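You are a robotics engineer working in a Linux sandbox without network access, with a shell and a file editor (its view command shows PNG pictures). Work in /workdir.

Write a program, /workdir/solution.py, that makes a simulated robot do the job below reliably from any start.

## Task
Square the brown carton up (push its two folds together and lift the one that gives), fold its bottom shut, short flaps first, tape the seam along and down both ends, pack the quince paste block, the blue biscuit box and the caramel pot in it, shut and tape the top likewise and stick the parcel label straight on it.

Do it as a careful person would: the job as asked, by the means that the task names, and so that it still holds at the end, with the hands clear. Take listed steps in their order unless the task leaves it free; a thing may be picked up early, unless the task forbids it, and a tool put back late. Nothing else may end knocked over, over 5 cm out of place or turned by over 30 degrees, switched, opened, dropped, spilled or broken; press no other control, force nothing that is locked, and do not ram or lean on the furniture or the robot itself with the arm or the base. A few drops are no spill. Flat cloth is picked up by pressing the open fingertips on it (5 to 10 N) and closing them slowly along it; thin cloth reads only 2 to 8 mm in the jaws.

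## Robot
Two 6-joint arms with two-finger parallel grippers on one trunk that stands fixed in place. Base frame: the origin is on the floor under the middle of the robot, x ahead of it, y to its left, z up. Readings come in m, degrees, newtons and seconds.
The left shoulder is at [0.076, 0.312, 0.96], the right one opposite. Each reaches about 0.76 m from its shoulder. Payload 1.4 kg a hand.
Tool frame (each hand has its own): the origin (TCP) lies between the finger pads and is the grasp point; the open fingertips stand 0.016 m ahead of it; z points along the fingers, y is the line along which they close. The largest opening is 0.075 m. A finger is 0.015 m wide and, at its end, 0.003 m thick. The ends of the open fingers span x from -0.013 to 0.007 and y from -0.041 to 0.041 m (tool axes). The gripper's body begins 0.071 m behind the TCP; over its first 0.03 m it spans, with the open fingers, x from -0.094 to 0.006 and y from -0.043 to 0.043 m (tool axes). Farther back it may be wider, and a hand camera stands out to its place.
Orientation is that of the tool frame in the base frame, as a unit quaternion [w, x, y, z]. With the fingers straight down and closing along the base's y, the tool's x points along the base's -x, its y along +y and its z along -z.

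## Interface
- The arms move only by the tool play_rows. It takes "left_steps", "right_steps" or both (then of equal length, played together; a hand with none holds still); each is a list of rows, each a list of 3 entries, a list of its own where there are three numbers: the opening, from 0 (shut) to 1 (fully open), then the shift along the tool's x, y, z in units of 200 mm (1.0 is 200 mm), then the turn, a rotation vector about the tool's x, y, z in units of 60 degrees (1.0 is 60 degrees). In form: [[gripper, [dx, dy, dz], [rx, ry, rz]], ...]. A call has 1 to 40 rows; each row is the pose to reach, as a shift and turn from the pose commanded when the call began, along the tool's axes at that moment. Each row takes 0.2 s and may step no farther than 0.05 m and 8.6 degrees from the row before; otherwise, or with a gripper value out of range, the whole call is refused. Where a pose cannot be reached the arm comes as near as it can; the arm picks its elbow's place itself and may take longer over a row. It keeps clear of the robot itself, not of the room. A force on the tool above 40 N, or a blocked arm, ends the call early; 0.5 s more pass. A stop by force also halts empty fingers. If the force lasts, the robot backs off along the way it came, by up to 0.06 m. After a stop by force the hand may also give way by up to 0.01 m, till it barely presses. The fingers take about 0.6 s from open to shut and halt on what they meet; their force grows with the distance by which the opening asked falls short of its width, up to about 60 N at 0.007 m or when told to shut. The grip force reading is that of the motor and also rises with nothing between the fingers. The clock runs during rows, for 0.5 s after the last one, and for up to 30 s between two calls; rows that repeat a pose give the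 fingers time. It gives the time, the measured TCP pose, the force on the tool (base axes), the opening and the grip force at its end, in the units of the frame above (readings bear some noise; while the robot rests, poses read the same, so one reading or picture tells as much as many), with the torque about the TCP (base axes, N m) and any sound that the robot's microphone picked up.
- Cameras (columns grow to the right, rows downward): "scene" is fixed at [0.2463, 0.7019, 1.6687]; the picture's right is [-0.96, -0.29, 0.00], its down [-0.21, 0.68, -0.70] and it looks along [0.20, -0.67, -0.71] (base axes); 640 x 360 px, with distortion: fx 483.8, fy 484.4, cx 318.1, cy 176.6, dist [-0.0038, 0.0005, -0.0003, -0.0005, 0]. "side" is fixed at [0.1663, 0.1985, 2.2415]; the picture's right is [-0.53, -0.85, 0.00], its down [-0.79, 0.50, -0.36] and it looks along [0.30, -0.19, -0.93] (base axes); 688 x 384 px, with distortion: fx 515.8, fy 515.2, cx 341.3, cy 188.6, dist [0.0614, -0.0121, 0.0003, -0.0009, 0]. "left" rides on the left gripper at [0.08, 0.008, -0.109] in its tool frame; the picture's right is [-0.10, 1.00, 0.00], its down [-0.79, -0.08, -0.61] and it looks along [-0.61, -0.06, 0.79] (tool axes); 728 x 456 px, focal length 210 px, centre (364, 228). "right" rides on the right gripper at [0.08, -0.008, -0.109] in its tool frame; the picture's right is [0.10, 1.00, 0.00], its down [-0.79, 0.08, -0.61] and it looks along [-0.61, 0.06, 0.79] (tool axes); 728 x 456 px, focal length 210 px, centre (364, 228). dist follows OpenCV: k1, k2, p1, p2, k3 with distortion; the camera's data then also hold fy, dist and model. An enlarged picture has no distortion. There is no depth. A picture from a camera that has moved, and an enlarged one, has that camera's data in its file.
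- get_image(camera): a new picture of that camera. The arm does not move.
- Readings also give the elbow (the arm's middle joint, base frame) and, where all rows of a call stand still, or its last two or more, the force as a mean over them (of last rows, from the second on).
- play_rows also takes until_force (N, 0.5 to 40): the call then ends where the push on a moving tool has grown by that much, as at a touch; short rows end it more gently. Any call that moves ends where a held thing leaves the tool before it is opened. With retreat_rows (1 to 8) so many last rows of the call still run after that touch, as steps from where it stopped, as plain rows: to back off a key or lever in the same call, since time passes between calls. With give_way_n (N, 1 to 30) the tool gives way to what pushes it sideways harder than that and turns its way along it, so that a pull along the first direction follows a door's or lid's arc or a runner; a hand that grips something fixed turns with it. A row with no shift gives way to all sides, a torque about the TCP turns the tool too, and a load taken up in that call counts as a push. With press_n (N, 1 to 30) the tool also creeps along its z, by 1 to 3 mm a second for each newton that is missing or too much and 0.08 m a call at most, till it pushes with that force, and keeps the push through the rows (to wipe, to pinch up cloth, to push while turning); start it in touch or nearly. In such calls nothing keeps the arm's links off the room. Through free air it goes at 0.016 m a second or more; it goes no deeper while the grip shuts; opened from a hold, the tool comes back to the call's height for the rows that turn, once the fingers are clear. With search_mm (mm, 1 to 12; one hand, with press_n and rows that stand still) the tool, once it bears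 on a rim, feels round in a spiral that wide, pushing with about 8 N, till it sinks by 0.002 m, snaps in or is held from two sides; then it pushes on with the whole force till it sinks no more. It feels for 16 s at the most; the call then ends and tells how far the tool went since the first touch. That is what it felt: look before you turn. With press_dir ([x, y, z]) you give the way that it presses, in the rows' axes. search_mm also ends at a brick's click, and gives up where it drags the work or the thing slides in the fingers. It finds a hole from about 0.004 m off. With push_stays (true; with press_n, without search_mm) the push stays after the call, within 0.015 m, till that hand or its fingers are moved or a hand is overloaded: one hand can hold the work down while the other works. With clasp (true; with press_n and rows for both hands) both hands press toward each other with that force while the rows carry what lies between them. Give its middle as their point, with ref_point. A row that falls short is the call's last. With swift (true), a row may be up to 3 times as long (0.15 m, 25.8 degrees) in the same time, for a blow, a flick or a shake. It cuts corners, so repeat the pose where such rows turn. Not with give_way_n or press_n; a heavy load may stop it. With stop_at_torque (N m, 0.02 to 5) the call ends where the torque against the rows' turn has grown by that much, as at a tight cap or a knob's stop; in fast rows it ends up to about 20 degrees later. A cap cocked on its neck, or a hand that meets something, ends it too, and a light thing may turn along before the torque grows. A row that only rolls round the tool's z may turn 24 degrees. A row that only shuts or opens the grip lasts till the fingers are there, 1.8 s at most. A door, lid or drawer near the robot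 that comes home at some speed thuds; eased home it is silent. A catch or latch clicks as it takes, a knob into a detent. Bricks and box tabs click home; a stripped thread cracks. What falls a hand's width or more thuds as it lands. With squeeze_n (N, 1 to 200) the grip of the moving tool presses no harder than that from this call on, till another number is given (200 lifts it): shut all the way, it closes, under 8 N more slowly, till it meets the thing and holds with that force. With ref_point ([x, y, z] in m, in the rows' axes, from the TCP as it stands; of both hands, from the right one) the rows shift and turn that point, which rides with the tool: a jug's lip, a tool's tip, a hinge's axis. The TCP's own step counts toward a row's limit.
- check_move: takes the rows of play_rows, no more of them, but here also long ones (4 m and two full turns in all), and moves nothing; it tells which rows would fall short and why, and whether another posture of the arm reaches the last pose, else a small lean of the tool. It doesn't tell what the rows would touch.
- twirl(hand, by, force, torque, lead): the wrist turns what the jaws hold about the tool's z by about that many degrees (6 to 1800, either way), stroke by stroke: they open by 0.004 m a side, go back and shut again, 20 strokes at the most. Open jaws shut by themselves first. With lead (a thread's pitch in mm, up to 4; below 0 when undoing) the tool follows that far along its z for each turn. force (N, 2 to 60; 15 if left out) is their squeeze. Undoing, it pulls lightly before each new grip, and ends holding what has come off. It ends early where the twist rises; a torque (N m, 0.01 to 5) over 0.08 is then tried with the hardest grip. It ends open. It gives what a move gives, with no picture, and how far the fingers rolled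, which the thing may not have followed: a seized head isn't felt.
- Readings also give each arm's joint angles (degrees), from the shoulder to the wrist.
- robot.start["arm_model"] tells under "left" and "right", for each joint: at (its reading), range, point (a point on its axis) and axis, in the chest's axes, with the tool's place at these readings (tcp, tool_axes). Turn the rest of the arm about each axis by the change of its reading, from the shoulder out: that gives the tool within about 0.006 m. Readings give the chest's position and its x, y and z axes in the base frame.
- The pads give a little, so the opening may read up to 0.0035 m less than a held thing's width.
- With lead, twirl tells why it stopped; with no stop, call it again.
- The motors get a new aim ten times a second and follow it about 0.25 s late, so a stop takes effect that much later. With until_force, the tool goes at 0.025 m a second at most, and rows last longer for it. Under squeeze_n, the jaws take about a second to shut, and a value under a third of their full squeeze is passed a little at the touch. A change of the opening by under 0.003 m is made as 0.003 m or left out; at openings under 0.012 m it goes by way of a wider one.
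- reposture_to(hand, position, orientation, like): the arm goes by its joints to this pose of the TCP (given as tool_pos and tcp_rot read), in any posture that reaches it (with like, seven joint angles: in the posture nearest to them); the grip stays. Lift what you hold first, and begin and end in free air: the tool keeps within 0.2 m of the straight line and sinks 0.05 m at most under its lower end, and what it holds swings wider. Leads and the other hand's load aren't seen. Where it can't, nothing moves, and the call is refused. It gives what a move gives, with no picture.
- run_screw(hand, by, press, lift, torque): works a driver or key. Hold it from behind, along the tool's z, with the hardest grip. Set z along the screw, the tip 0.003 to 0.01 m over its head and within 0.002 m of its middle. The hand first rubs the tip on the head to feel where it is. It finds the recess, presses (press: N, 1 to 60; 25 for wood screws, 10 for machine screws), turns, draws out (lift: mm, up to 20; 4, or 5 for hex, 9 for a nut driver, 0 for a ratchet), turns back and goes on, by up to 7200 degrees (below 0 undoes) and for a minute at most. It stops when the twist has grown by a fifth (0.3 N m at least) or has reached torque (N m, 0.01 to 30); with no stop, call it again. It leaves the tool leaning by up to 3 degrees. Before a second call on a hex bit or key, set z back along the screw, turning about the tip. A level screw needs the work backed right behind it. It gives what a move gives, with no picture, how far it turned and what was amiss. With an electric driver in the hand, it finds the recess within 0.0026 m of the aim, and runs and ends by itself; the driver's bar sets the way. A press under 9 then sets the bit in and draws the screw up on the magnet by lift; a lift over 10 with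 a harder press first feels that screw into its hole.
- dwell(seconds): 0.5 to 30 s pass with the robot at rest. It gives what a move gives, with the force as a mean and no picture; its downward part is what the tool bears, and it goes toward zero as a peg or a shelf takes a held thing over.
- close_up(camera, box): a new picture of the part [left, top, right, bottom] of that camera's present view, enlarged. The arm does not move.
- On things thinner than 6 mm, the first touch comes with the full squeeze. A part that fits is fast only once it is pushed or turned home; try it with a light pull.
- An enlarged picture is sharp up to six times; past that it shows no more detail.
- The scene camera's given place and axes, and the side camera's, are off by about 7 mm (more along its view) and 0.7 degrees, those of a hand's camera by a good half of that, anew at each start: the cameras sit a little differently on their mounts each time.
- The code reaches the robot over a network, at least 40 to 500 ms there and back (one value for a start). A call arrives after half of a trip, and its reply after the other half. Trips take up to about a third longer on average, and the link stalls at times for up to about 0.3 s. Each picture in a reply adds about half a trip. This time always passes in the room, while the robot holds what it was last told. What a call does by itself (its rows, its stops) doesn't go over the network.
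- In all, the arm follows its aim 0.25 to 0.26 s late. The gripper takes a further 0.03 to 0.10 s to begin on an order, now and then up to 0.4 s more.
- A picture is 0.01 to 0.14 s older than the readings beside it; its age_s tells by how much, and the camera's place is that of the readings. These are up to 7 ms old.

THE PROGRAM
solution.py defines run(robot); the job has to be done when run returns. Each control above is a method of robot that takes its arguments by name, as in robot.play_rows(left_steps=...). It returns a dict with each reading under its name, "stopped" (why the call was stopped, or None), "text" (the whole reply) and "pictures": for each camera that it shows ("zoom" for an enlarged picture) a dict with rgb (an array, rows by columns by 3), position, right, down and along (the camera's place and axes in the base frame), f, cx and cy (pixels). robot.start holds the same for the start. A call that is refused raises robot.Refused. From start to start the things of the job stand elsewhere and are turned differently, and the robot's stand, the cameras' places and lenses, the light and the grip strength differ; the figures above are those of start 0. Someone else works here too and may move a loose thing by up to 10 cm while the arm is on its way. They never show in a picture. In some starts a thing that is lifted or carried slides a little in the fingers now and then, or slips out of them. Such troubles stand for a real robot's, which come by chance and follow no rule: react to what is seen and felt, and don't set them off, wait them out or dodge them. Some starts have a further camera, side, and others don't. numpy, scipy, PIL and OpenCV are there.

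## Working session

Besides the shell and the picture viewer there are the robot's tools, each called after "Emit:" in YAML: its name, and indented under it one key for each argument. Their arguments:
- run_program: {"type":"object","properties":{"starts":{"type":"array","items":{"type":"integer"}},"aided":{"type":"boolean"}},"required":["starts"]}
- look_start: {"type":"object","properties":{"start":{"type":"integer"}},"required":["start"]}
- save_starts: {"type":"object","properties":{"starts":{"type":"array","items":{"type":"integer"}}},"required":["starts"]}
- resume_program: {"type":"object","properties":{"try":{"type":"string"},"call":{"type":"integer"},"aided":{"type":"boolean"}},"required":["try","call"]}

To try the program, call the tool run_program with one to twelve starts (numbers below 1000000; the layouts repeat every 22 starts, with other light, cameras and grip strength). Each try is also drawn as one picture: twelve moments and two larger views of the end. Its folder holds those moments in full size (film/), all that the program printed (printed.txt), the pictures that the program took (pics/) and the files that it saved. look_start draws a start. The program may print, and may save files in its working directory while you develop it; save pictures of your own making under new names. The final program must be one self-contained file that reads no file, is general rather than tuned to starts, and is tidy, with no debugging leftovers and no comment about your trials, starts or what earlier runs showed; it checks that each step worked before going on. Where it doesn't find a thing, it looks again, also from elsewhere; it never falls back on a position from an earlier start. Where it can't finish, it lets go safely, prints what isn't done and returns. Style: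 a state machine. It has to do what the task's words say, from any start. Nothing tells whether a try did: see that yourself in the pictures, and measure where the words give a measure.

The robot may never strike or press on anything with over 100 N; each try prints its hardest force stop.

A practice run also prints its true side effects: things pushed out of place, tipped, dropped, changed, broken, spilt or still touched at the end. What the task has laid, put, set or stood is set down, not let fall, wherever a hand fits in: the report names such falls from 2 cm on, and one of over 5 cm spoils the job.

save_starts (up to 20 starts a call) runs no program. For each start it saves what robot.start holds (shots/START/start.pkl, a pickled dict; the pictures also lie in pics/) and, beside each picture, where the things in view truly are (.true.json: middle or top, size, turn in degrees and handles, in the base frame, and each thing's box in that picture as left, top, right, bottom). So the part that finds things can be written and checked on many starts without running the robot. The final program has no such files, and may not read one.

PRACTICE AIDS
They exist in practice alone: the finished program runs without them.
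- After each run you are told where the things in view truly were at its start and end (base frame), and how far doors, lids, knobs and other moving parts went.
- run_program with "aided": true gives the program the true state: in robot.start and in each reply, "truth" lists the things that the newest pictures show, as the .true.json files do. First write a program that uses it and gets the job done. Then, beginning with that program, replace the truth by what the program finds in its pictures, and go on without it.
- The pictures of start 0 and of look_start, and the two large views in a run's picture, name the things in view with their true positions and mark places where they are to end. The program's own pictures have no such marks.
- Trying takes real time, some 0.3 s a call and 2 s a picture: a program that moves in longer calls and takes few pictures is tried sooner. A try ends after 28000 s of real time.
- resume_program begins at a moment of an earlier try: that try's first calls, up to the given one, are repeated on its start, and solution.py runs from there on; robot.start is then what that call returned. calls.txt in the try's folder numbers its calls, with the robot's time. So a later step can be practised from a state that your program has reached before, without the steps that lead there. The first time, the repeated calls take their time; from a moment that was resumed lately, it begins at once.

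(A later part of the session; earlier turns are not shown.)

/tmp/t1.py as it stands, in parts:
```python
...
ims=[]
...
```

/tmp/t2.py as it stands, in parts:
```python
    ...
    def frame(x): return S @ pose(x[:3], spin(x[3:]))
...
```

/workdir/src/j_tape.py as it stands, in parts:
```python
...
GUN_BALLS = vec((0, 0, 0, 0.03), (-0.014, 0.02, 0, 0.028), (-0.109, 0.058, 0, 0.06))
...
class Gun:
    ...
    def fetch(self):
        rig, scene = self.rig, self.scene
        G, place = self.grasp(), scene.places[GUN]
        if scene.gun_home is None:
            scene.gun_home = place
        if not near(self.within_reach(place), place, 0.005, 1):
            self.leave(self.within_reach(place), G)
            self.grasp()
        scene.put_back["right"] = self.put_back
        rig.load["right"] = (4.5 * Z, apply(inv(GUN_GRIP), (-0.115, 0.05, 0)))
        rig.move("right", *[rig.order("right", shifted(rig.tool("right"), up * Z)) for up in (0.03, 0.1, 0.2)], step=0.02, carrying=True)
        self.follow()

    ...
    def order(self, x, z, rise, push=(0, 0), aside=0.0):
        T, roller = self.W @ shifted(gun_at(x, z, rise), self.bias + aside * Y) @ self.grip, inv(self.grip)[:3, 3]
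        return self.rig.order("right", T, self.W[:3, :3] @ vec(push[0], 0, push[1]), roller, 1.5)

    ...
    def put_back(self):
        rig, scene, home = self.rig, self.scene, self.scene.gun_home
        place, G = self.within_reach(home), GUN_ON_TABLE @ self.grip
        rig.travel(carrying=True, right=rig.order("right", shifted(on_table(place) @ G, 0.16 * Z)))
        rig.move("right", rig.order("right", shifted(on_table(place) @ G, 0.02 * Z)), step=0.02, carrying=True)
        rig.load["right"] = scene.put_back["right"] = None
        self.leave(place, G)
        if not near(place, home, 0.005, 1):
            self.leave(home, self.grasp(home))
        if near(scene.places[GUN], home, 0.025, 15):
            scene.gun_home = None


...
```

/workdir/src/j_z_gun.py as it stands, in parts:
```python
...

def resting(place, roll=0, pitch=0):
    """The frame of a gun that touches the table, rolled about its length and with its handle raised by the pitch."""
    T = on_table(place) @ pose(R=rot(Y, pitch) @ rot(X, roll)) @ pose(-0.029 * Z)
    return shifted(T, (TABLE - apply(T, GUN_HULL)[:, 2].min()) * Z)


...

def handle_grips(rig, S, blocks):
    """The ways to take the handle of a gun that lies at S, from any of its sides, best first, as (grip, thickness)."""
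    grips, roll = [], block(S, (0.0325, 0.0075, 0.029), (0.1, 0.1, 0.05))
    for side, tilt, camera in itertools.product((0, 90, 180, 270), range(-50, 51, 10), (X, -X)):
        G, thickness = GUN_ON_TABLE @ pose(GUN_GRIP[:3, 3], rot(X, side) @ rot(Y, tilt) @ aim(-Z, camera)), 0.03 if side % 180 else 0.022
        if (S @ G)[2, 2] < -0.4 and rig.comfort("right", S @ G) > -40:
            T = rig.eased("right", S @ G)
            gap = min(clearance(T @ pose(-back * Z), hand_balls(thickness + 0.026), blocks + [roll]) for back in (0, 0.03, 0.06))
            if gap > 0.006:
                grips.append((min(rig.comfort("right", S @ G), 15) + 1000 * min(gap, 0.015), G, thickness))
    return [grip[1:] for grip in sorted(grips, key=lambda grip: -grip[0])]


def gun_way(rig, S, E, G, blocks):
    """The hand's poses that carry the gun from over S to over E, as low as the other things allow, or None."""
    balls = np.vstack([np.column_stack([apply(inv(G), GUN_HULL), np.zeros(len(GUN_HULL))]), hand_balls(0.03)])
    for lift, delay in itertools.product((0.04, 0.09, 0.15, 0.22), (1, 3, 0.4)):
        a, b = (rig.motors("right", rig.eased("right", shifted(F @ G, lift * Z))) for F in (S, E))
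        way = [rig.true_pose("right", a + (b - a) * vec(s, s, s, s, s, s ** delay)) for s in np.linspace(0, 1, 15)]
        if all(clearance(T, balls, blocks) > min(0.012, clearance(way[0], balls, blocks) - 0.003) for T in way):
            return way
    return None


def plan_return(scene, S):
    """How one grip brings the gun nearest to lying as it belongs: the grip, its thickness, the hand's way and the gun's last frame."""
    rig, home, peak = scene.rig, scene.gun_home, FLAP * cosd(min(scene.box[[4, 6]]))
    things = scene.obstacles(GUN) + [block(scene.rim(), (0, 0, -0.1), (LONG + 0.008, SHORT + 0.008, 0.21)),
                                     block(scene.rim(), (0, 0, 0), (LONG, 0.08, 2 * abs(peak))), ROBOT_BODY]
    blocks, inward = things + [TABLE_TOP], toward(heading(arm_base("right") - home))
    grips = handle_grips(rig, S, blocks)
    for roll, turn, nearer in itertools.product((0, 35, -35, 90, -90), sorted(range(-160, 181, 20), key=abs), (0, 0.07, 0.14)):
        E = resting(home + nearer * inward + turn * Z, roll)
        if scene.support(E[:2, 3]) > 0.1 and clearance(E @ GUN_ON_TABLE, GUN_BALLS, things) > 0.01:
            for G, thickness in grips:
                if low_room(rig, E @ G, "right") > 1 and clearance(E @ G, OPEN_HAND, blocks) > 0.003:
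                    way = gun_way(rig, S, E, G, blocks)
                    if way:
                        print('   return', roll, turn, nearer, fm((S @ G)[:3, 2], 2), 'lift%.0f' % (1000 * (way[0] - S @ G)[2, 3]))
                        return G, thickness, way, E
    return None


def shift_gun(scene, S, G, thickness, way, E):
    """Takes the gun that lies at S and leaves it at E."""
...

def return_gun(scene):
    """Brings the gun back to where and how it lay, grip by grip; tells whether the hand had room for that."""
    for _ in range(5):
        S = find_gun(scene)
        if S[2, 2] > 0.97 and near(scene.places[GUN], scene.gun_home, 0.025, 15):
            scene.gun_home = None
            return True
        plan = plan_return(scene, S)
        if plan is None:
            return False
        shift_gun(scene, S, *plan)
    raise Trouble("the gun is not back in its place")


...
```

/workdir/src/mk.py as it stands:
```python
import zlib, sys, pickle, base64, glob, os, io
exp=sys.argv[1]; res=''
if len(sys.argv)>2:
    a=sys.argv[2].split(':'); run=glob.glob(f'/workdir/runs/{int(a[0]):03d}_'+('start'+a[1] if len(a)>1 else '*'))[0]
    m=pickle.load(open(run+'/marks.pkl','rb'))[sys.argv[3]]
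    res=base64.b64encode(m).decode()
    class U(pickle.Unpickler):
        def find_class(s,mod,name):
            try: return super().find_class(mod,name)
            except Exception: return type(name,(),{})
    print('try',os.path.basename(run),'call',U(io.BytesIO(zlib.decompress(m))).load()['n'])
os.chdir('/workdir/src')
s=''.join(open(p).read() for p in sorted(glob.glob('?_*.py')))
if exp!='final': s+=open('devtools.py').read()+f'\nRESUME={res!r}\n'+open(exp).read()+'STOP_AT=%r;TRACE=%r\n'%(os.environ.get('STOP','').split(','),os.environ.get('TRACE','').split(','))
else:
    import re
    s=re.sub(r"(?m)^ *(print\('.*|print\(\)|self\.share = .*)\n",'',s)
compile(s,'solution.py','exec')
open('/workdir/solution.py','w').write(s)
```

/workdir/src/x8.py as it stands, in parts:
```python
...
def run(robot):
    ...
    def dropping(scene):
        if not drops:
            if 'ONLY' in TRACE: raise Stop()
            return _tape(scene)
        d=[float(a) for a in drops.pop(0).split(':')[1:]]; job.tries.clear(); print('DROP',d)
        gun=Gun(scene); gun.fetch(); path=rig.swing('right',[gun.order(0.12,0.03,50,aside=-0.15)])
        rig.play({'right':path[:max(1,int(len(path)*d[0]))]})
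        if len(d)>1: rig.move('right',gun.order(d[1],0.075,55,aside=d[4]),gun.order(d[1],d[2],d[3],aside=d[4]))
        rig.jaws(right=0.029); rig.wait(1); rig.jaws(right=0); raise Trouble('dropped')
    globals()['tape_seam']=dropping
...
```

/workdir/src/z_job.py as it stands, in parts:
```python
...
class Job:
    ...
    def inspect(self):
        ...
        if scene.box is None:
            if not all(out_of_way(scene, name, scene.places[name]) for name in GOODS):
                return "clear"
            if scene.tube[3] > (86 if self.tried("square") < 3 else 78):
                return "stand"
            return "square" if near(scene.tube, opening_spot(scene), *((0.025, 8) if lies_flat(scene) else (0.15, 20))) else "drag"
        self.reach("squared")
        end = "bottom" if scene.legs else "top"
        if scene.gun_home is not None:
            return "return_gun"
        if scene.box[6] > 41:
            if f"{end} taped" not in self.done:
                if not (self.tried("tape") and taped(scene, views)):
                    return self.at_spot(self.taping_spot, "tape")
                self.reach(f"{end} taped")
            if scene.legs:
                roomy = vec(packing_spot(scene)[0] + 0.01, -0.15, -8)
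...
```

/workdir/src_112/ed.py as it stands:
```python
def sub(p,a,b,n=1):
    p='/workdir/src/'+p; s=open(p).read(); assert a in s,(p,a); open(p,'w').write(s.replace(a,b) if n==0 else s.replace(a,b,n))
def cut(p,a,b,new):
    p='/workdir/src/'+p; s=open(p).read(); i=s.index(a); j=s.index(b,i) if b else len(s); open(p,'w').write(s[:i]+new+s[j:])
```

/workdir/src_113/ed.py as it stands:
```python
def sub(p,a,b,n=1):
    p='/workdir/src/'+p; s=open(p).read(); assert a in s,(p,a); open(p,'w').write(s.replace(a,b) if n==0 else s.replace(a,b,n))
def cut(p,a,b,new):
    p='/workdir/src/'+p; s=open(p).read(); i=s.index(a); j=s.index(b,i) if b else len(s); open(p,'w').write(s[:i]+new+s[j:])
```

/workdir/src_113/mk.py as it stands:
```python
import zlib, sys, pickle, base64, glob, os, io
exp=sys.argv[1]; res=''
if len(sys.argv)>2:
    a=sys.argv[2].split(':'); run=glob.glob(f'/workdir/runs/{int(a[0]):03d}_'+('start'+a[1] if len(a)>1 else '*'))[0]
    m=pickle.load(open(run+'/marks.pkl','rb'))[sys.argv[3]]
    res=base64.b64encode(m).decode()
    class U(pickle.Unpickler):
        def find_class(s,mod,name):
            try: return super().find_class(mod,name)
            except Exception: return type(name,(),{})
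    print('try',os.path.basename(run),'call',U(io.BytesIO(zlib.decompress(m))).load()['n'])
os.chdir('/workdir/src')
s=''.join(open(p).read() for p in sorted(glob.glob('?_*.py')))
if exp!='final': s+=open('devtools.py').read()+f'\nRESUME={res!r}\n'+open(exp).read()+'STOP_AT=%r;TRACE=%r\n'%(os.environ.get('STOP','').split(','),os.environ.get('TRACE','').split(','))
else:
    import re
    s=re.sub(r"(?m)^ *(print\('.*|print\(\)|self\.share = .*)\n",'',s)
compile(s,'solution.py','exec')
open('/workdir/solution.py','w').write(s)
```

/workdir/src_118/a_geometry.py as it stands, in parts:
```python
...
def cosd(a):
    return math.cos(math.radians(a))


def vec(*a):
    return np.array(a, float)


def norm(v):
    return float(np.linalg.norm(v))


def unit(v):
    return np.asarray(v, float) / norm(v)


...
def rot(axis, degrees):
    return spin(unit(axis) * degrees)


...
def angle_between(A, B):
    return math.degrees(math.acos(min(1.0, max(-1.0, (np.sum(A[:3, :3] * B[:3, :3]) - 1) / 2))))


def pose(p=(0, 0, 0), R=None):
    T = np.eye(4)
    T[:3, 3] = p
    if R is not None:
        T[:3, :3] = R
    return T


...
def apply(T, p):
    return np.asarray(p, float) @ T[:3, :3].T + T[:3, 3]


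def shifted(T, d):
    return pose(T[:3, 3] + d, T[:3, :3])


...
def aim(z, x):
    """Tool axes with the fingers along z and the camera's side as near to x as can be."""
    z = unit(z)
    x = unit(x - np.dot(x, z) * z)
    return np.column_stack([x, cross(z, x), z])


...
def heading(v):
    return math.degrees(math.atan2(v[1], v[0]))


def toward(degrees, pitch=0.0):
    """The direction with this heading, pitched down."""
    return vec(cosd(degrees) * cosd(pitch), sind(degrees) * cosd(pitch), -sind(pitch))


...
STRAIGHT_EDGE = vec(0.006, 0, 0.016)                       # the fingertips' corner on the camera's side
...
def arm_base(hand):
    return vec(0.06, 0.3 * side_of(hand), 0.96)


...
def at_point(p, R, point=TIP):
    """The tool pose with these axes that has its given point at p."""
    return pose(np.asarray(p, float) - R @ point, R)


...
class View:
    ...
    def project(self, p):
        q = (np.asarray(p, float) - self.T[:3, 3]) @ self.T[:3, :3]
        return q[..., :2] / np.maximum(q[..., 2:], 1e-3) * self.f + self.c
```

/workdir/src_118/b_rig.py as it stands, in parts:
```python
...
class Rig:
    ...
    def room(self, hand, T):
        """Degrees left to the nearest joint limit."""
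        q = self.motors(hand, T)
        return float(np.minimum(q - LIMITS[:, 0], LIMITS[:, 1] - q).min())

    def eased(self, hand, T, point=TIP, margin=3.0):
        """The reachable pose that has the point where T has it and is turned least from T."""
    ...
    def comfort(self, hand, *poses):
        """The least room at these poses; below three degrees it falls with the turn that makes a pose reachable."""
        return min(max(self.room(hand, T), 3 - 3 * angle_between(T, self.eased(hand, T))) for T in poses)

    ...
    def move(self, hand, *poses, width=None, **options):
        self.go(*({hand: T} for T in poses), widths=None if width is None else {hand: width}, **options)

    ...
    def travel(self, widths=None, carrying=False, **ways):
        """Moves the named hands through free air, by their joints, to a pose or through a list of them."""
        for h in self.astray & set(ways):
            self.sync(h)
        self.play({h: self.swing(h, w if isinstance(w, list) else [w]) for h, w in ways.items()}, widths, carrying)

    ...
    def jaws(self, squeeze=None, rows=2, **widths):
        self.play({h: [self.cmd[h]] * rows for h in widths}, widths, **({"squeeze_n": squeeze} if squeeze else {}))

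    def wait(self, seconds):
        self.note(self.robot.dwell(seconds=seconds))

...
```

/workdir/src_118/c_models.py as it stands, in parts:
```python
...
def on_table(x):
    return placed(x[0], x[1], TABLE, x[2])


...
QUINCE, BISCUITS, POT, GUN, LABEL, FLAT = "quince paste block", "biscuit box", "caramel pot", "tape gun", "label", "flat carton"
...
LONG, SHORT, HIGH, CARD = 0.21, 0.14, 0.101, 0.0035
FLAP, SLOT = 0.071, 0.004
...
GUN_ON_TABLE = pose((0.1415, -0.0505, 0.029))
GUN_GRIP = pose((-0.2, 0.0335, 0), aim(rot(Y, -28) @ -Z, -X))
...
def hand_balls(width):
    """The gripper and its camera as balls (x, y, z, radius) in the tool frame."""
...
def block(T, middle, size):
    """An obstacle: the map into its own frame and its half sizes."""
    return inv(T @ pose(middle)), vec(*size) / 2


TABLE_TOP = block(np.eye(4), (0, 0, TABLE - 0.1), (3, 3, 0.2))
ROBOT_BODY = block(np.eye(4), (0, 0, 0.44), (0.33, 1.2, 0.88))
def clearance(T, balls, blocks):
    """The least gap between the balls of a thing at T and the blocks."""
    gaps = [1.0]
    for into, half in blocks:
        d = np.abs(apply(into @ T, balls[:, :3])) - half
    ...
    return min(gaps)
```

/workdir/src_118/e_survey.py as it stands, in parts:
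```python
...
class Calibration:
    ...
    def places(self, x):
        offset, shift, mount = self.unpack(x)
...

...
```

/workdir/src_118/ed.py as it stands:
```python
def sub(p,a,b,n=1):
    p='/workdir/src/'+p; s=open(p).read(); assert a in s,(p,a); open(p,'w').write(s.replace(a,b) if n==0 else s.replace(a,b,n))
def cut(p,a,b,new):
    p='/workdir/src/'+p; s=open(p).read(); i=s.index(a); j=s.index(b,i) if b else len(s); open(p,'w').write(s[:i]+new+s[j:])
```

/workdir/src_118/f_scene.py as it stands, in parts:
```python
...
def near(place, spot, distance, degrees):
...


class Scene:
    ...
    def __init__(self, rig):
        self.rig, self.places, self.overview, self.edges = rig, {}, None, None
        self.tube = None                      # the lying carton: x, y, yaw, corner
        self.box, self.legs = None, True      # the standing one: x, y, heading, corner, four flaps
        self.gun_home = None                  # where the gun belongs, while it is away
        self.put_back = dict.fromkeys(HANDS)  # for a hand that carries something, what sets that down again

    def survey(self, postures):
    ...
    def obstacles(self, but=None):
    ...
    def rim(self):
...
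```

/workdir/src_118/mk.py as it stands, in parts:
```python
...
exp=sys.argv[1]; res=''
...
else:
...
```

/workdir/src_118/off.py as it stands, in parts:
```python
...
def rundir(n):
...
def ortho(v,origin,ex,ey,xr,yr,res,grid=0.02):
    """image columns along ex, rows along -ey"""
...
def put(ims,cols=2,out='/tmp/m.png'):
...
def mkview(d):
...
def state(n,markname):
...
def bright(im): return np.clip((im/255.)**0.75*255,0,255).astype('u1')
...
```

```bash
cd /workdir/src; cat > /tmp/e.py <<'E'
from ed import *
cut('j_z_gun.py','def handle_grips','def gun_way','''def handle_grips(rig, S, things):
    """The ways to take the handle of a gun that lies at S, from any of its sides, best first, as (grip, thickness)."""
    grips, blocks = [], things + [block(S, (0.0325, 0.0075, 0.029), (0.1, 0.1, 0.05))]
    for side, tilt, camera in itertools.product((0, 90, 180, 270), range(-50, 51, 10), (X, -X)):
        G = GUN_ON_TABLE @ at_point(GUN_GRIP[:3, 3], rot(X, side) @ rot(Y, tilt) @ aim(-Z, camera), 0.002 * Z)
        thickness = 0.03 if side % 180 else 0.022
        if (S @ G)[2, 2] < -0.4:
            T, hand = rig.eased("right", S @ G), hand_balls(thickness + 0.026)
            gap = min(clearance(T @ pose(-back * Z), hand, blocks) for back in (0, 0.03, 0.06))
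            if gap > 0.006 and angle_between(T, S @ G) < 26 and clearance(T, hand, [TABLE_TOP]) > 0.001:
                grips.append((min(rig.comfort("right", S @ G), 15) + 1000 * min(gap, 0.015), G, thickness))
    return [grip[1:] for grip in sorted(grips, key=lambda grip: -grip[0])]


''')
sub('j_z_gun.py','grips = handle_grips(rig, S, blocks)','grips = handle_grips(rig, S, things)')
E
PYTHONPATH=. python3 /tmp/e.py; cat > /tmp/t5.py <<'E'
exec(open('/workdir/src/off.py').read())
scene,rig=state('123:121','shove505'); S=on_table(scene.places[GUN]); t=time.time(); print(plan_return(scene,S) is not None,time.time()-t)
import builtins; P=print
def print(*a,**k): pass
for roll in (0,90,180,270):
  for xy in ((0.66,-0.18),(0.55,-0.4),(0.72,-0.4),(0.4,-0.35)):
    out=[]
    for yaw in range(0,360,30):
        S=resting((*xy,yaw),roll); n=0; tm=0
        for k in range(5):
            if S[2,2]>0.97 and near(vec(*S[:2,3],heading(S[:3,0])),scene.gun_home,0.025,15): break
            t=time.time(); p=plan_return(scene,S); tm=max(tm,time.time()-t)
            if p is None: k='x%d'%k; break
            S=p[3]
            if S[2,2]>0.7: S=resting((*S[:2,3],heading(S[:3,0])))
        else: k='L'
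        out.append('%s'%k+('(%.0fs)'%tm if tm>5 else ''))
    P(roll,xy,*out)
E
python3 /tmp/t5.py
```

```text
   return 0 20 0.07 (-0.13,0.48,-0.87) lift38
True 0.17622113227844238
0 (0.66, -0.18) 1 1 1 1 2 x0 x0 x0 2 2 2 2
0 (0.55, -0.4) 1 1 1 1 1 1 1 1 1 1 1 1
0 (0.72, -0.4) 1 1 1 x0 x0 x0 x0 x0 x0 1 1 1
0 (0.4, -0.35) 1 1 1 1 1 1 1 1 1 1 1 1
90 (0.66, -0.18) 1 1 1 1 x0 x0 x0 x0 x0 x0 1 1
90 (0.55, -0.4) 1 1 1 1 1 x0 x0 1 1 1 1 1
90 (0.72, -0.4) 1 1 1 x0 x0 x0 x0 x0 x0 x0 1 1
90 (0.4, -0.35) 1 1 1 1 1 1 1 1 1 1 1 1
180 (0.66, -0.18) 3 3 3 3 3 x0 x0 x0 x0 3 3 x0
180 (0.55, -0.4) 3 3 3 3 3 3 3 3 3 3 3 3
180 (0.72, -0.4) 3 3 3 3 x0 x0 x0 x0 x0 x0 3 3
180 (0.4, -0.35) 3 3 3 3 3 3 3 3 3 3 3 3
270 (0.66, -0.18) 2 2 2 2 2 x0 x0 x0 x0 2 2 2
270 (0.55, -0.4) 2 2 2 2 2 2 2 2 2 2 2 2
270 (0.72, -0.4) 2 2 2 x0 x0 x0 x0 x0 x0 x0 2 2
270 (0.4, -0.35) 2 2 2 2 2 2 2 2 2 2 2 2
```

```bash
cd /workdir/src; TRACE=INSPECT,ONLY,D:1,D:0.6,D:1:0.15:0.03:64:0,D:0.8,D:0.3,D:1:0.14:-0.04:80:0,D:1:-0.14:0.03:45:0 python3 mk.py x8.py 123:121 shove505
```

```text
try 123_start121 call 505
```

Emit:
resume_program:
  try: "123_start121"
  call: 505
  aided: true

```text
start 121: the program ran to its end; ended at 1361 s after 441 calls; force stops 0; side effects: none; picture: runs/124_start121/film.png
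truly, at the start (base frame, m): brown carton middle [0.486, -0.162, 0.742], turned -90.0 degrees; quince paste block middle [0.439, 0.041, 0.758], turned -58.0 degrees; brown carton inside top [0.441, -0.161, 0.813], turned -90.0 degrees; blue biscuit box middle [0.517, 0.211, 0.761], turned 54.0 degrees; caramel pot middle [0.538, 0.083, 0.764], turned 161.0 degrees; parcel label middle [0.696, 0.039, 0.815], turned -100.0 degrees; brown carton left bottom flap middle [0.404, -0.126, 0.748], turned to 0.0 degrees (shut 90.0, open 0.0); brown carton front bottom flap middle [0.399, -0.161, 0.742], turned to 0.0 degrees (shut 90.0, open 0.0); brown carton back bottom flap middle [0.399, -0.301, 0.751], turned to 0.0 degrees (shut 90.0, open 0.0); brown carton left wall middle [0.486, -0.127, 0.748], turned to 2.0 degrees (shut 90.0, open 0.0); brown carton right bottom flap middle [0.402, -0.336, 0.744], turned to -0.0 degrees (shut 90.0, open 0.0); brown carton back wall middle [0.485, -0.302, 0.751], turned to 178.0 degrees (shut 90.0, open 0.0); brown carton left top flap middle [0.568, -0.127, 0.748], turned to 0.0 degrees (shut 90.0, open 0.0); brown carton right wall middle [0.485, -0.337, 0.744], turned to 2.0 degrees (shut 90.0, open 0.0); brown carton front top flap middle [0.572, -0.162, 0.742], turned to 0.0 degrees (shut 90.0, open 0.0); brown carton back top flap middle [0.571, -0.302, 0.751], turned to 0.0 degrees (shut 90.0, open 0.0)
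truly, at the end (base frame, m): brown carton middle [0.503, -0.107, 0.792], turned -8.0 degrees; quince paste block middle [0.51, -0.182, 0.806], turned 171.0 degrees; parcel label middle [0.696, 0.039, 0.815], turned -100.0 degrees; brown carton back top flap middle [0.488, -0.222, 0.866], turned to 50.7 degrees (shut 90.0, open 0.0); brown carton left top flap middle [0.423, -0.168, 0.841], turned to 87.0 degrees (shut 90.0, open 0.0); brown carton front top flap middle [0.499, -0.134, 0.866], turned to 49.7 degrees (shut 90.0, open 0.0); brown carton back wall middle [0.484, -0.25, 0.792], turned to 90.5 degrees (shut 90.0, open 0.0); brown carton left wall middle [0.388, -0.163, 0.792], turned to 89.5 degrees (shut 90.0, open 0.0); brown carton right top flap middle [0.564, -0.189, 0.841], turned to 87.1 degrees (shut 90.0, open 0.0); brown carton left bottom flap middle [0.423, -0.168, 0.745], turned to 89.7 degrees (shut 90.0, open 0.0); brown carton back bottom flap middle [0.489, -0.214, 0.742], turned to 90.0 degrees (shut 90.0, open 0.0)
truly, parts that move: brown carton left bottom flap turns from 90 (shut) to 0 (open) degrees: 0 at the start, 0 to 89.7 on the way, 89.7 at the end; brown carton front bottom flap turns from 90 (shut) to 0 (open) degrees: 0 at the start, 0 to 90 on the way, 90 at the end; brown carton back bottom flap turns from 90 (shut) to 0 (open) degrees: 0 at the start, 0 to 90 on the way, 90 at the end; brown carton left wall turns from 90 (shut) to 0 (open) degrees: 2 at the start, 2 to 89.5 on the way, 89.5 at the end; brown carton right bottom flap turns from 90 (shut) to 0 (open) degrees: -0 at the start, -0 to -0 on the way, -0 at the end; brown carton back wall turns from 90 (shut) to 0 (open) degrees: 178 at the start, 90.5 to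 178 on the way, 90.5 at the end; brown carton left top flap turns from 90 (shut) to 0 (open) degrees: 0 at the start, 0 to 87 on the way, 87 at the end; brown carton right wall turns from 90 (shut) to 0 (open) degrees: 2 at the start, 2 to 89.5 on the way, 89.5 at the end
!584[dropped] !646[dropped] !709[dropped] !773[dropped] !807[dropped] !865[dropped] !927[dropped] 22 6
```

```bash
cd /workdir/runs; grep -v -E "^   (goods|taped|confirm|at trouble)| T: sq|^$" 124_start121/log.txt | cut -c1-200
```

```text
   box (462,-29,29,89,52,87,50,87) e (7,-5,-0,0,0,-8,-1,-7)  a0.95
MARK return_gun509 t775
   gun (660,-174,768)y-75 r1 p1 0.90
   return 0 20 0.07 (-0.13,0.49,-0.86) lift38
   gun (663,-169,767)y-75 r2 p-1 e(11,-5,-2)(9,-5,-3) tilt0 0.89
   gun (487,-516,767)y46 r-2 p-1 e(9,-1,-2)(10,-1,-2) tilt0 0.92
   return 0 0 0 (0.55,0.54,-0.63) lift40
   gun (489,-516,770)y46 r-0 p-1 e(11,-1,1)(11,-1,-1) tilt0 0.84
   gun (541,-554,767)y27 r-1 p-1 e(11,-2,-2)(11,-3,-3) tilt0 0.91
   box (455,-30,28,89,52,87,50,87) e (6,-4,-0,-0,1,-8,-0,-7)  a0.95
MARK shove557 t849
   box (485,-174,-10,90,52,87,50,87) e (6,-6,-0,-0,-1,-8,1,-5)  a0.96
MARK tape569 t868
DROP [1.0]
 slid (-0.6,-1.1,0.7) 9 0.6 a0 [[97. 10.]] R(261,-323,138)T(259,-327,140,-148,-113,85)
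tape: dropped
   box (485,-174,-10,90,52,87,50,87) e (6,-5,0,-0,-1,-8,1,-6)  a0.96
MARK return_gun603 t912
   gun (576,-544,767)y26 r-0 p-0 e(10,-2,-2)(11,-3,-2) tilt0 0.91
   return 0 0 0 (0.69,0.33,-0.64) lift40
   gun (576,-546,770)y26 r0 p-1 e(10,-4,1)(11,-5,-1) tilt0 0.85
   gun (542,-559,768)y26 r-1 p-0 e(10,-2,-1)(11,-2,-2) tilt0 0.91
   box (485,-174,-10,90,52,87,50,87) e (6,-5,0,-0,-1,-10,1,-5)  a0.96
MARK tape631 t948
DROP [0.6]
 slid (-1.0,-0.2,1.6) 9 3.4 a-0 [[94. 11.]] R(262,-330,141)T(260,-331,141,-148,-114,85)
tape: dropped
   box (485,-174,-10,90,52,87,50,87) e (6,-5,0,-0,-1,-10,1,-5)  a0.95
MARK return_gun665 t991
   gun (567,-576,767)y19 r0 p-0 e(11,-3,-2)(12,-4,-3) tilt0 0.89
   return 0 0 0 (0.73,0.25,-0.64) lift40
   gun (566,-579,772)y18 r-1 p-1 e(10,-6,3)(10,-7,1) tilt0 0.85
   gun (547,-564,768)y27 r-1 p-0 e(10,-2,-1)(11,-3,-1) tilt0 0.89
   box (485,-174,-10,90,52,87,50,87) e (6,-5,0,-0,-1,-9,1,-5)  a0.95
MARK tape692 t1026
DROP [1.0, 0.15, 0.03, 64.0, 0.0]
 slid (-1.5,-0.4,-0.5) 9 0.8 a-0 [[95. 11.]] R(266,-332,145)T(266,-334,143,-147,-111,84)
   [709 play_rows] heard: snap
tape: dropped
   box (484,-174,-10,89,52,87,50,87) e (5,-5,-0,-0,-1,-10,1,-5)  a0.96
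MARK return_gun728 t1075
   gun (595,-543,767)y26 r-1 p-1 e(11,-2,-2)(12,-3,-3) tilt0 0.92
   return 0 0 0 (0.70,0.33,-0.63) lift40
   gun (595,-545,769)y26 r0 p-1 e(11,-4,0)(12,-4,-0) tilt0 0.84
   gun (546,-569,767)y26 r-1 p-0 e(10,-2,-2)(10,-3,-2) tilt0 0.91
   box (484,-174,-10,89,52,87,50,87) e (6,-5,0,-0,0,-9,1,-5)  a0.96
MARK tape756 t1111
DROP [0.8]
 slid (-1.8,-0.7,3.1) 9 4.6 a-0 [[98. 11.]] R(269,-337,146)T(267,-340,148,-144,-110,83)
tape: dropped
   box (484,-174,-10,89,52,87,50,87) e (6,-5,-0,-0,-1,-10,1,-5)  a0.95
MARK tape792 t1156
DROP [0.3]
 slid (-0.0,-1.3,0.5) 9 1.3 a-0 [[94. 10.]] R(296,-347,155)T(292,-349,155,-144,-111,79)
tape: dropped
   box (484,-174,-10,89,52,87,50,87) e (6,-5,0,-0,-2,-9,1,-6)  a0.96
MARK return_gun821 t1189
   gun (547,-505,768)y-3 r2 p-1 e(10,-5,-1)(10,-5,-2) tilt0 0.89
   return 0 0 0 (0.77,-0.03,-0.64) lift40
   gun (547,-506,771)y-3 r1 p-1 e(10,-6,2)(10,-7,0) tilt0 0.89
   gun (570,-583,767)y24 r-1 p-0 e(11,-1,-2)(11,-1,-1) tilt0 0.92
   box (484,-174,-10,89,52,87,50,87) e (5,-5,0,-0,0,-10,1,-5)  a0.95
MARK tape849 t1226
DROP [1.0, 0.14, -0.04, 80.0, 0.0]
 slid (-1.3,-1.3,-0.6) 9 2.3 a-1 [[92. 11.]] R(294,-355,152)T(292,-357,153,-144,-112,79)
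tape: dropped
   box (484,-174,-10,90,52,87,50,87) e (6,-5,0,-0,-0,-9,1,-6)  a0.96
MARK return_gun884 t1275
   gun (640,-561,767)y25 r-1 p-1 e(11,-3,-2)(12,-3,-3) tilt0 0.90
   return 0 0 0 (0.71,0.31,-0.63) lift40
   gun (641,-563,769)y25 r1 p-0 e(12,-5,0)(12,-4,-1) tilt0 0.80
   gun (568,-587,768)y24 r-1 p0 e(10,-2,-1)(10,-1,-1) tilt0 0.91
   box (484,-174,-10,90,52,87,50,87) e (6,-5,0,-0,-0,-9,1,-5)  a0.95
MARK tape911 t1311
DROP [1.0, -0.14, 0.03, 45.0, 0.0]
 slid (-1.1,-1.0,-1.8) 9 1.2 a-1 [[92. 10.]] R(296,-361,152)T(296,-360,151,-146,-114,78)
tape: dropped
   box (493,-178,-8,90,51,87,50,87) e (6,-5,0,-0,-0,-6,0,-4)  a0.95
MARK tape946 t1360
```

```bash
cd /workdir/src; cat > /tmp/e.py <<'E'
from ed import *
sub('f_scene.py','''        self.gun_home = None                  # where the gun belongs, while it is away
''','''        self.gun_home = None                  # where the gun belongs
        self.gun_away = False
''')
sub('j_tape.py','''        if scene.gun_home is None:
            scene.gun_home = place
''','''        if scene.gun_home is None or not near(place, scene.gun_home, 0.035, 20):
            scene.gun_home = place
        scene.gun_away = True
''')
sub('j_tape.py','''        if near(scene.places[GUN], home, 0.025, 15):
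            scene.gun_home = None
''','''        scene.gun_away = not near(scene.places[GUN], home, 0.025, 15)
''')
sub('j_z_gun.py','scene.gun_home = None','scene.gun_away = False')
sub('z_job.py','if scene.gun_home is not None:','if scene.gun_away:')
sub('x8.py','rig.jaws(right=0.029); rig.wait(1);','rig.jaws(right=0.05); rig.wait(1.5);')
E
PYTHONPATH=. python3 /tmp/e.py; grep -n gun_home ?_*.py | cut -c1-120; TRACE=ONLY,D:1,D:0.6,D:0.8,D:0.3,D:1:0.14:-0.04:80:0,D:1:0.15:0.03:64:0,D:1:-0.14:0.03:45:0 python3 mk.py x8.py 124:121 tape569
```

```text
f_scene.py:21:        self.gun_home = None                  # where the gun belongs
j_tape.py:68:        if scene.gun_home is None or not near(place, scene.gun_home, 0.035, 20):
j_tape.py:69:            scene.gun_home = place
j_tape.py:146:        rig, scene, home = self.rig, self.scene, self.scene.gun_home
j_z_gun.py:91:    rig, home, peak = scene.rig, scene.gun_home, FLAP * cosd(min(scene.box[[4, 6]]))
j_z_gun.py:140:        if S[2, 2] > 0.97 and near(scene.places[GUN], scene.gun_home, 0.025, 15):
try 124_start121 call 569
```

Emit:
resume_program:
  try: "124_start121"
  call: 569
  aided: true

```text
start 121: the program ran to its end; ended at 1047 s after 146 calls; force stops 0; side effects: none; picture: runs/125_start121/film.png
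truly, at the start (base frame, m): brown carton middle [0.486, -0.162, 0.742], turned -90.0 degrees; quince paste block middle [0.439, 0.041, 0.758], turned -58.0 degrees; brown carton inside top [0.441, -0.161, 0.813], turned -90.0 degrees; blue biscuit box middle [0.517, 0.211, 0.761], turned 54.0 degrees; caramel pot middle [0.538, 0.083, 0.764], turned 161.0 degrees; parcel label middle [0.696, 0.039, 0.815], turned -100.0 degrees; brown carton left bottom flap middle [0.404, -0.126, 0.748], turned to 0.0 degrees (shut 90.0, open 0.0); brown carton front bottom flap middle [0.399, -0.161, 0.742], turned to 0.0 degrees (shut 90.0, open 0.0); brown carton back bottom flap middle [0.399, -0.301, 0.751], turned to 0.0 degrees (shut 90.0, open 0.0); brown carton left wall middle [0.486, -0.127, 0.748], turned to 2.0 degrees (shut 90.0, open 0.0); brown carton right bottom flap middle [0.402, -0.336, 0.744], turned to -0.0 degrees (shut 90.0, open 0.0); brown carton back wall middle [0.485, -0.302, 0.751], turned to 178.0 degrees (shut 90.0, open 0.0); brown carton left top flap middle [0.568, -0.127, 0.748], turned to 0.0 degrees (shut 90.0, open 0.0); brown carton right wall middle [0.485, -0.337, 0.744], turned to 2.0 degrees (shut 90.0, open 0.0); brown carton front top flap middle [0.572, -0.162, 0.742], turned to 0.0 degrees (shut 90.0, open 0.0); brown carton back top flap middle [0.571, -0.302, 0.751], turned to 0.0 degrees (shut 90.0, open 0.0)
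truly, at the end (base frame, m): brown carton middle [0.441, 0.076, 0.793], turned 33.0 degrees; quince paste block middle [0.495, 0.024, 0.806], turned -148.0 degrees; caramel pot middle [0.423, -0.027, 0.771], turned 163.0 degrees; parcel label middle [0.696, 0.039, 0.815], turned -100.0 degrees; brown carton front top flap middle [0.455, 0.053, 0.866], turned to 49.7 degrees (shut 90.0, open 0.0); brown carton right top flap middle [0.54, 0.054, 0.841], turned to 87.1 degrees (shut 90.0, open 0.0); brown carton left top flap middle [0.42, -0.023, 0.841], turned to 87.0 degrees (shut 90.0, open 0.0); brown carton back top flap middle [0.504, -0.021, 0.865], turned to 51.4 degrees (shut 90.0, open 0.0); brown carton right wall middle [0.57, 0.073, 0.792], turned to 89.5 degrees (shut 90.0, open 0.0); brown carton left wall middle [0.39, -0.042, 0.792], turned to 89.5 degrees (shut 90.0, open 0.0)
truly, parts that move: brown carton left bottom flap turns from 90 (shut) to 0 (open) degrees: 0 at the start, 0 to 89.7 on the way, 89.7 at the end; brown carton front bottom flap turns from 90 (shut) to 0 (open) degrees: 0 at the start, 0 to 90 on the way, 89.9 at the end; brown carton back bottom flap turns from 90 (shut) to 0 (open) degrees: 0 at the start, 0 to 90 on the way, 90 at the end; brown carton left wall turns from 90 (shut) to 0 (open) degrees: 2 at the start, 2 to 89.5 on the way, 89.5 at the end; brown carton right bottom flap turns from 90 (shut) to 0 (open) degrees: -0 at the start, -0 to -0 on the way, -0 at the end; brown carton back wall turns from 90 (shut) to 0 (open) degrees: 178 at the start, 90.5 to 178 on the way, 90.5 at the end; brown carton left top flap turns from 90 (shut) to 0 (open) degrees: 0 at the start, 0 to 87 on the way, 87 at the end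; brown carton right wall turns from 90 (shut) to 0 (open) degrees: 2 at the start, 2 to 89.5 on the way, 89.5 at the end
!586[dropped] 14 6
```

```bash
cd /workdir/runs; grep -v -E "^   (goods|taped|confirm|at trouble)| T: sq|^$|^ slid|dropped" 125_start121/log.txt | cut -c1-200
```

```text
MARK tape569 t868
DROP [1.0]
   [584 play_rows] heard: thud
   box (487,-175,-10,90,52,87,50,87) e (6,-5,-0,-0,1,-8,1,-5)  a0.97
MARK return_gun600 t906
   gun (754,-340,765)y-99 r178 p-4 e(8,-9,-2)(7,-8,-3) tilt175 0.86
MARK shove606 t907
   box (493,-20,27,90,52,87,50,87) e (5,-6,-1,1,0,-7,-1,-6)  a0.96
MARK return_gun620 t931
   gun (754,-340,766)y-99 r-179 p-4 e(4,-8,-1)(5,-9,-1) tilt174 0.87
MARK shove626 t933
   box (479,18,35,90,51,87,50,87) e (6,-5,-0,1,1,-8,-2,-8)  a0.96
MARK return_gun638 t954
   gun (758,-340,765)y-99 r179 p-3 e(7,-8,-2)(7,-9,-2) tilt175 0.87
MARK shove644 t955
   box (479,17,34,90,51,87,50,87) e (6,-6,-1,1,2,-8,-1,-7)  a0.96
MARK return_gun656 t976
   gun (761,-339,764)y-99 r-179 p-4 e(7,-7,-3)(7,-8,-3) tilt175 0.87
MARK shove662 t978
   box (479,17,34,90,51,87,50,87) e (5,-6,-1,1,2,-8,-1,-7)  a0.97
MARK return_gun675 t999
   gun (763,-340,765)y-99 r180 p-4 e(8,-8,-2)(8,-9,-2) tilt176 0.87
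MARK shove681 t1001
   box (480,16,33,89,51,87,50,87) e (6,-6,-1,1,2,-7,-1,-7)  a0.96
MARK return_gun695 t1023
   gun (766,-340,764)y-99 r-179 p-4 e(8,-8,-3)(7,-8,-2) tilt176 0.87
MARK shove701 t1024
   box (480,16,33,89,51,87,50,87) e (5,-6,-0,1,1,-8,-1,-6)  a0.96
Given up at 'return_gun'. Not done: top taped, labelled.
```

```bash
cd /workdir/src; cat > /tmp/e.py <<'E'
from ed import *
sub('j_z_gun.py','''def plan_return(scene, S):
    """How one grip brings the gun nearest to lying as it belongs: the grip, its thickness, the hand's way and the gun's last frame."""
    rig, home, peak = scene.rig, scene.gun_home, FLAP * cosd(min(scene.box[[4, 6]]))
    things = scene.obstacles(GUN) + [block(scene.rim(), (0, 0, -0.1), (LONG + 0.008, SHORT + 0.008, 0.21)),
                                     block(scene.rim(), (0, 0, 0), (LONG, 0.08, 2 * abs(peak))), ROBOT_BODY]
''','''def round_gun(scene):
    """All that the gun and the hand on it have to keep clear of; the carton's long flaps may stand up like a roof."""
    W, roof = scene.rim(), FLAP * abs(cosd(min(scene.box[[4, 6]])))
    carton = [block(W, (0, 0, -0.1), (LONG + 0.008, SHORT + 0.008, 0.21)), block(W, (0, 0, 0), (LONG, 0.08, 2 * roof))]
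    return scene.obstacles(GUN) + carton + [ROBOT_BODY]


def plan_return(scene, S):
    """How one grip brings the gun nearest to lying as it belongs: the grip, its thickness, the hand's way and the gun's last frame."""
    rig, home, things = scene.rig, scene.gun_home, round_gun(scene)
''')
sub('j_z_gun.py','''def return_gun(scene):''','''def draw_gun(scene, S):
    """Hooks the fingers behind the handle or the roll of a gun that lies far off and draws it nearer; tells whether it could."""
    rig, things = scene.rig, round_gun(scene)
    for pitch, (middle, beyond, up, width) in itertools.product(range(50, 21, -2), GUN_HOOKS):
        reach = (apply(S, middle) - arm_base("right")) * (1, 1, 0)
        way, shift = unit(reach), -0.13 * unit(reach)
        T = at_point(apply(S, middle) + beyond * way + up * Z, aim(toward(heading(way), pitch), -Z), STRAIGHT_EDGE - 0.015 * Z)
        gap = min(clearance(shifted(S @ GUN_ON_TABLE, shift), GUN_BALLS, things),
                  *(clearance(shifted(T, s * shift), hand_balls(width), things + [TABLE_TOP]) for s in (0, 0.5, 1)))
        if norm(reach) > 0.55 and rig.room("right", T) > 3 and gap > 0.008:
            print('   draw gun', pitch, width)
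            rig.travel({"right": width}, right=[rig.eased("right", shifted(T, up * Z)) for up in (0.18, 0.1, 0.03)])
            rig.move("right", T, *[rig.order("right", shifted(T, s * shift), -5 * Z) for s in np.linspace(0, 1, 5)], step=0.006)
            rig.move("right", *[rig.eased("right", shifted(T, 0.85 * shift + up * Z)) for up in (0.01, 0.15)], step=0.015)
            return True
    return False


def return_gun(scene):''')
sub('j_z_gun.py','''        if plan is None:
            return False
        shift_gun(scene, S, *plan)
''','''        if plan:
            shift_gun(scene, S, *plan)
        elif not draw_gun(scene, S):
            return False
''')
sub('j_z_gun.py','for _ in range(5):','for _ in range(6):')
sub('j_z_gun.py','''

def resting(''','''GUN_HOOKS = (((-0.11, -0.017, 0.029), 0.014, 0.015, 0.014),   # a part's middle, its far edge beyond and above that, the jaws' width
             ((0.0325, 0.0075, 0.029), 0.048, 0.025, 0.055))


def resting(''')
E
PYTHONPATH=. python3 /tmp/e.py; sed -n 5,16p j_z_gun.py; cat > /tmp/t6.py <<'E'
exec(open('/workdir/src/off.py').read())
scene,rig=state('125:121','shove606'); S=resting(scene.places[GUN],180)
rig.travel=rig.move=lambda *a,**k:None
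print(draw_gun(scene,S)); scene,_=state('125:121','shove626'); scene.rig=rig; print(draw_gun(scene,S))
for d in (0.01,0.02,0.03,0.05): print(d,draw_gun(scene,shifted(S,-d*X)))
E
python3 /tmp/t6.py
```

```text
GUN_HULL = np.concatenate([*KINDS[GUN].bodies, prism(oblong(0.03, 0.05, 0.139, -0.037), 0, 0.058)])
GUN_HUB = prism(disc(0.036, 0.0325, 0.0075), 0.053, 0.054)
GUN_MARKS = {RED: vec(*[(x, -0.017, 0.029) for x in np.linspace(-0.145, -0.04, 8)],
                      *[(x, y, 0.054) for x, y in disc(0.022, 0.0325, 0.0075)[::5]]),
             AMBER: vec(*[(x, y, 0.045) for x, y in disc(0.048, 0.0325, 0.0075)[::4]],
                        (0.095, 0.0, 0.029), (0.11, -0.025, 0.029), (0.135, -0.052, 0.029))}
GUN_HOOKS = (((-0.11, -0.017, 0.029), 0.014, 0.015, 0.014),   # a part's middle, its far edge beyond and above that, the jaws' width
             ((0.0325, 0.0075, 0.029), 0.048, 0.025, 0.055))


def resting(place, roll=0, pitch=0):
    """The frame of a gun that touches the table, rolled about its length and with its handle raised by the pitch."""
   draw gun 22 0.055
True
   draw gun 22 0.055
True
   draw gun 26 0.055
0.01 True
   draw gun 30 0.055
0.02 True
   draw gun 32 0.055
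0.03 True
   draw gun 38 0.055
0.05 True
```

```bash
cd /workdir/src; TRACE=INSPECT,ONLY,D:0.6,D:0.8,D:0.3,D:1:0.14:-0.04:80:0,D:1:0.15:0.03:64:0,D:1,D:1:-0.14:0.03:45:0 python3 mk.py x8.py 125:121 shove606
```

```text
try 125_start121 call 606
```

Emit:
resume_program:
  try: "125_start121"
  call: 606
  aided: true

```text
start 121: the program ran to its end; ended at 1106 s after 154 calls; force stops 0; side effects: none; picture: runs/126_start121/film.png
truly, at the start (base frame, m): brown carton middle [0.486, -0.162, 0.742], turned -90.0 degrees; quince paste block middle [0.439, 0.041, 0.758], turned -58.0 degrees; brown carton inside top [0.441, -0.161, 0.813], turned -90.0 degrees; blue biscuit box middle [0.517, 0.211, 0.761], turned 54.0 degrees; caramel pot middle [0.538, 0.083, 0.764], turned 161.0 degrees; parcel label middle [0.696, 0.039, 0.815], turned -100.0 degrees; brown carton left bottom flap middle [0.404, -0.126, 0.748], turned to 0.0 degrees (shut 90.0, open 0.0); brown carton front bottom flap middle [0.399, -0.161, 0.742], turned to 0.0 degrees (shut 90.0, open 0.0); brown carton back bottom flap middle [0.399, -0.301, 0.751], turned to 0.0 degrees (shut 90.0, open 0.0); brown carton left wall middle [0.486, -0.127, 0.748], turned to 2.0 degrees (shut 90.0, open 0.0); brown carton right bottom flap middle [0.402, -0.336, 0.744], turned to -0.0 degrees (shut 90.0, open 0.0); brown carton back wall middle [0.485, -0.302, 0.751], turned to 178.0 degrees (shut 90.0, open 0.0); brown carton left top flap middle [0.568, -0.127, 0.748], turned to 0.0 degrees (shut 90.0, open 0.0); brown carton right wall middle [0.485, -0.337, 0.744], turned to 2.0 degrees (shut 90.0, open 0.0); brown carton front top flap middle [0.572, -0.162, 0.742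], turned to 0.0 degrees (shut 90.0, open 0.0); brown carton back top flap middle [0.571, -0.302, 0.751], turned to 0.0 degrees (shut 90.0, open 0.0)
truly, at the end (base frame, m): brown carton middle [0.443, 0.054, 0.792], turned 26.0 degrees; quince paste block middle [0.492, -0.004, 0.806], turned -155.0 degrees; caramel pot middle [0.414, -0.047, 0.771], turned 157.0 degrees; parcel label middle [0.696, 0.039, 0.815], turned -100.0 degrees; brown carton front top flap middle [0.455, 0.029, 0.866], turned to 49.7 degrees (shut 90.0, open 0.0); brown carton left top flap middle [0.411, -0.042, 0.841], turned to 87.0 degrees (shut 90.0, open 0.0); brown carton right top flap middle [0.539, 0.02, 0.841], turned to 87.1 degrees (shut 90.0, open 0.0); brown carton back top flap middle [0.495, -0.05, 0.865], turned to 51.4 degrees (shut 90.0, open 0.0); brown carton left wall middle [0.379, -0.058, 0.792], turned to 89.5 degrees (shut 90.0, open 0.0); brown carton right wall middle [0.571, 0.036, 0.792], turned to 89.5 degrees (shut 90.0, open 0.0)
truly, parts that move: brown carton left bottom flap turns from 90 (shut) to 0 (open) degrees: 0 at the start, 0 to 89.7 on the way, 89.7 at the end; brown carton front bottom flap turns from 90 (shut) to 0 (open) degrees: 0 at the start, 0 to 90 on the way, 90 at the end; brown carton back bottom flap turns from 90 (shut) to 0 (open) degrees: 0 at the start, 0 to 90 on the way, 90 at the end; brown carton left wall turns from 90 (shut) to 0 (open) degrees: 2 at the start, 2 to 89.5 on the way, 89.5 at the end; brown carton right bottom flap turns from 90 (shut) to 0 (open) degrees: -0 at the start, -0 to -0 on the way, -0 at the end; brown carton back wall turns from 90 (shut) to 0 (open) degrees: 178 at the start, 90.5 to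 178 on the way, 90.5 at the end; brown carton left top flap turns from 90 (shut) to 0 (open) degrees: 0 at the start, 0 to 87 on the way, 87 at the end; brown carton right wall turns from 90 (shut) to 0 (open) degrees: 2 at the start, 2 to 89.5 on the way, 89.5 at the end
!639[the carton has moved] !688[the gun is not in the jaws] !717[the gun is not in the jaws] !746[the gun is not in the jaws] 11 6
```

```bash
cd /workdir/runs; grep -v -E "^   (goods|taped|confirm|at trouble)| T: sq|^$|^ slid|dropped" 126_start121/log.txt | cut -c1-200
```

```text
   box (487,-175,-10,89,52,87,50,87) e (6,-5,-0,-0,1,-9,1,-5)  a0.96
MARK return_gun610 t910
   gun (753,-339,765)y-99 r-179 p-4 0.86
   draw gun 22 0.055
   gun (632,-325,767)y-103 r-179 p-4 e(4,-10,0)(4,-10,-0) tilt176 0.83
   draw gun 50 0.055
   gun (519,-305,767)y-133 r178 p-2 e(2,-10,-1)(2,-10,1) tilt176 0.80
MARK shove635 t959
shove: the carton has moved
   box (472,-161,-14,89,52,87,50,87) e (6,-5,0,-0,2,-9,1,-8)  a0.95
MARK return_gun653 t985
   gun (519,-305,765)y-133 r178 p-1 e(2,-10,-3)(2,-10,1) tilt176 0.78
MARK shove659 t986
   box (475,-11,26,90,51,87,50,87) e (6,-5,-0,-0,1,-6,-0,-0)  a0.93
MARK return_gun673 t1010
   gun (520,-302,765)y-133 r179 p-3 e(3,-7,-2)(3,-8,-1) tilt176 0.88
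   return -90 120 0.07 (0.30,0.35,-0.89) lift90
   gun (520,-304,765)y-133 r176 p-3 e(3,-9,-2)(3,-10,-1) tilt176 0.84
return_gun: the gun is not in the jaws
   box (475,-11,26,90,51,87,50,87) e (6,-5,-0,-0,0,-7,-1,1)  a0.94
MARK return_gun702 t1042
   gun (552,-283,767)y-128 r179 p-3 e(2,-9,0)(3,-10,1) tilt176 0.83
   return -90 120 0.07 (0.27,0.36,-0.89) lift90
   gun (553,-281,765)y-129 r178 p-3 e(3,-7,-2)(4,-8,-1) tilt176 0.84
return_gun: the gun is not in the jaws
   box (475,-11,26,90,51,87,50,87) e (6,-5,-0,-0,-0,-8,-0,0)  a0.95
MARK return_gun731 t1073
   gun (600,-266,767)y-133 r179 p-3 e(3,-9,0)(2,-10,1) tilt176 0.82
   return -90 120 0.07 (0.29,0.34,-0.89) lift88
   gun (601,-263,764)y-133 r178 p-3 e(4,-6,-3)(4,-8,-3) tilt176 0.85
return_gun: the gun is not in the jaws
   box (475,-11,26,90,51,87,50,87) e (6,-6,-0,-0,-1,-8,-1,-1)  a0.95
Given up at 'return_gun'. Not done: top taped, labelled.
```

```bash
cd /workdir/src; grep "at trouble" ../runs/126_start121/log.txt | cut -c70-200; ls ../runs/126_start121 | tr '\n' ' '; python3 - <<'E'
exec(open('/workdir/src/off.py').read())
d=rundir('126:121'); ims=[]
f=sorted(glob.glob(d+'/v68*.pkl'))[0]; V,th=pickle.load(open(f,'rb')); S=resting((0.52,-0.304,-133),180)
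for v in map(mkview,V): ims.append(ortho(v,apply(S,0.003*Z),S[:3,0],S[:3,1],(-0.19,0.19),(-0.11,0.11),0.0007))
V,th=pickle.load(open(glob.glob(d+'/t68*.pkl')[0],'rb')); v=mkview(V[0]); c=v.project(S[:3,3]).astype(int); ims.append(cv2.resize(bright(v.rgb[c[1]-110:c[1]+40,c[0]-110:c[0]+150]),(543,315),interpolation=cv2.INTER_CUBIC))
put(ims,2)
E
```

```text
74,-289,893) e(1,-2,2) 0.4d F(-0,-1,-0) o75.0
(602,-275,814) e(30,-2,51) 8.1d F(-3,-1,12) o0.0
20,-238,817) e(17,9,54) 5.6d F(-5,-1,11) o0.0
(674,-223,818) e(24,10,57) 7.7d F(-1,1,10) o0.0
calls.txt film film.png log.txt marks.pkl pics printed.txt solution.py t640.pkl t689.pkl t718.pkl t747.pkl v610.pkl v639.pkl v653.pkl v663.pkl v673.pkl v682.pkl v702.pkl v711.pkl v731.pkl v740.pkl v760.pkl views.pkl 
```

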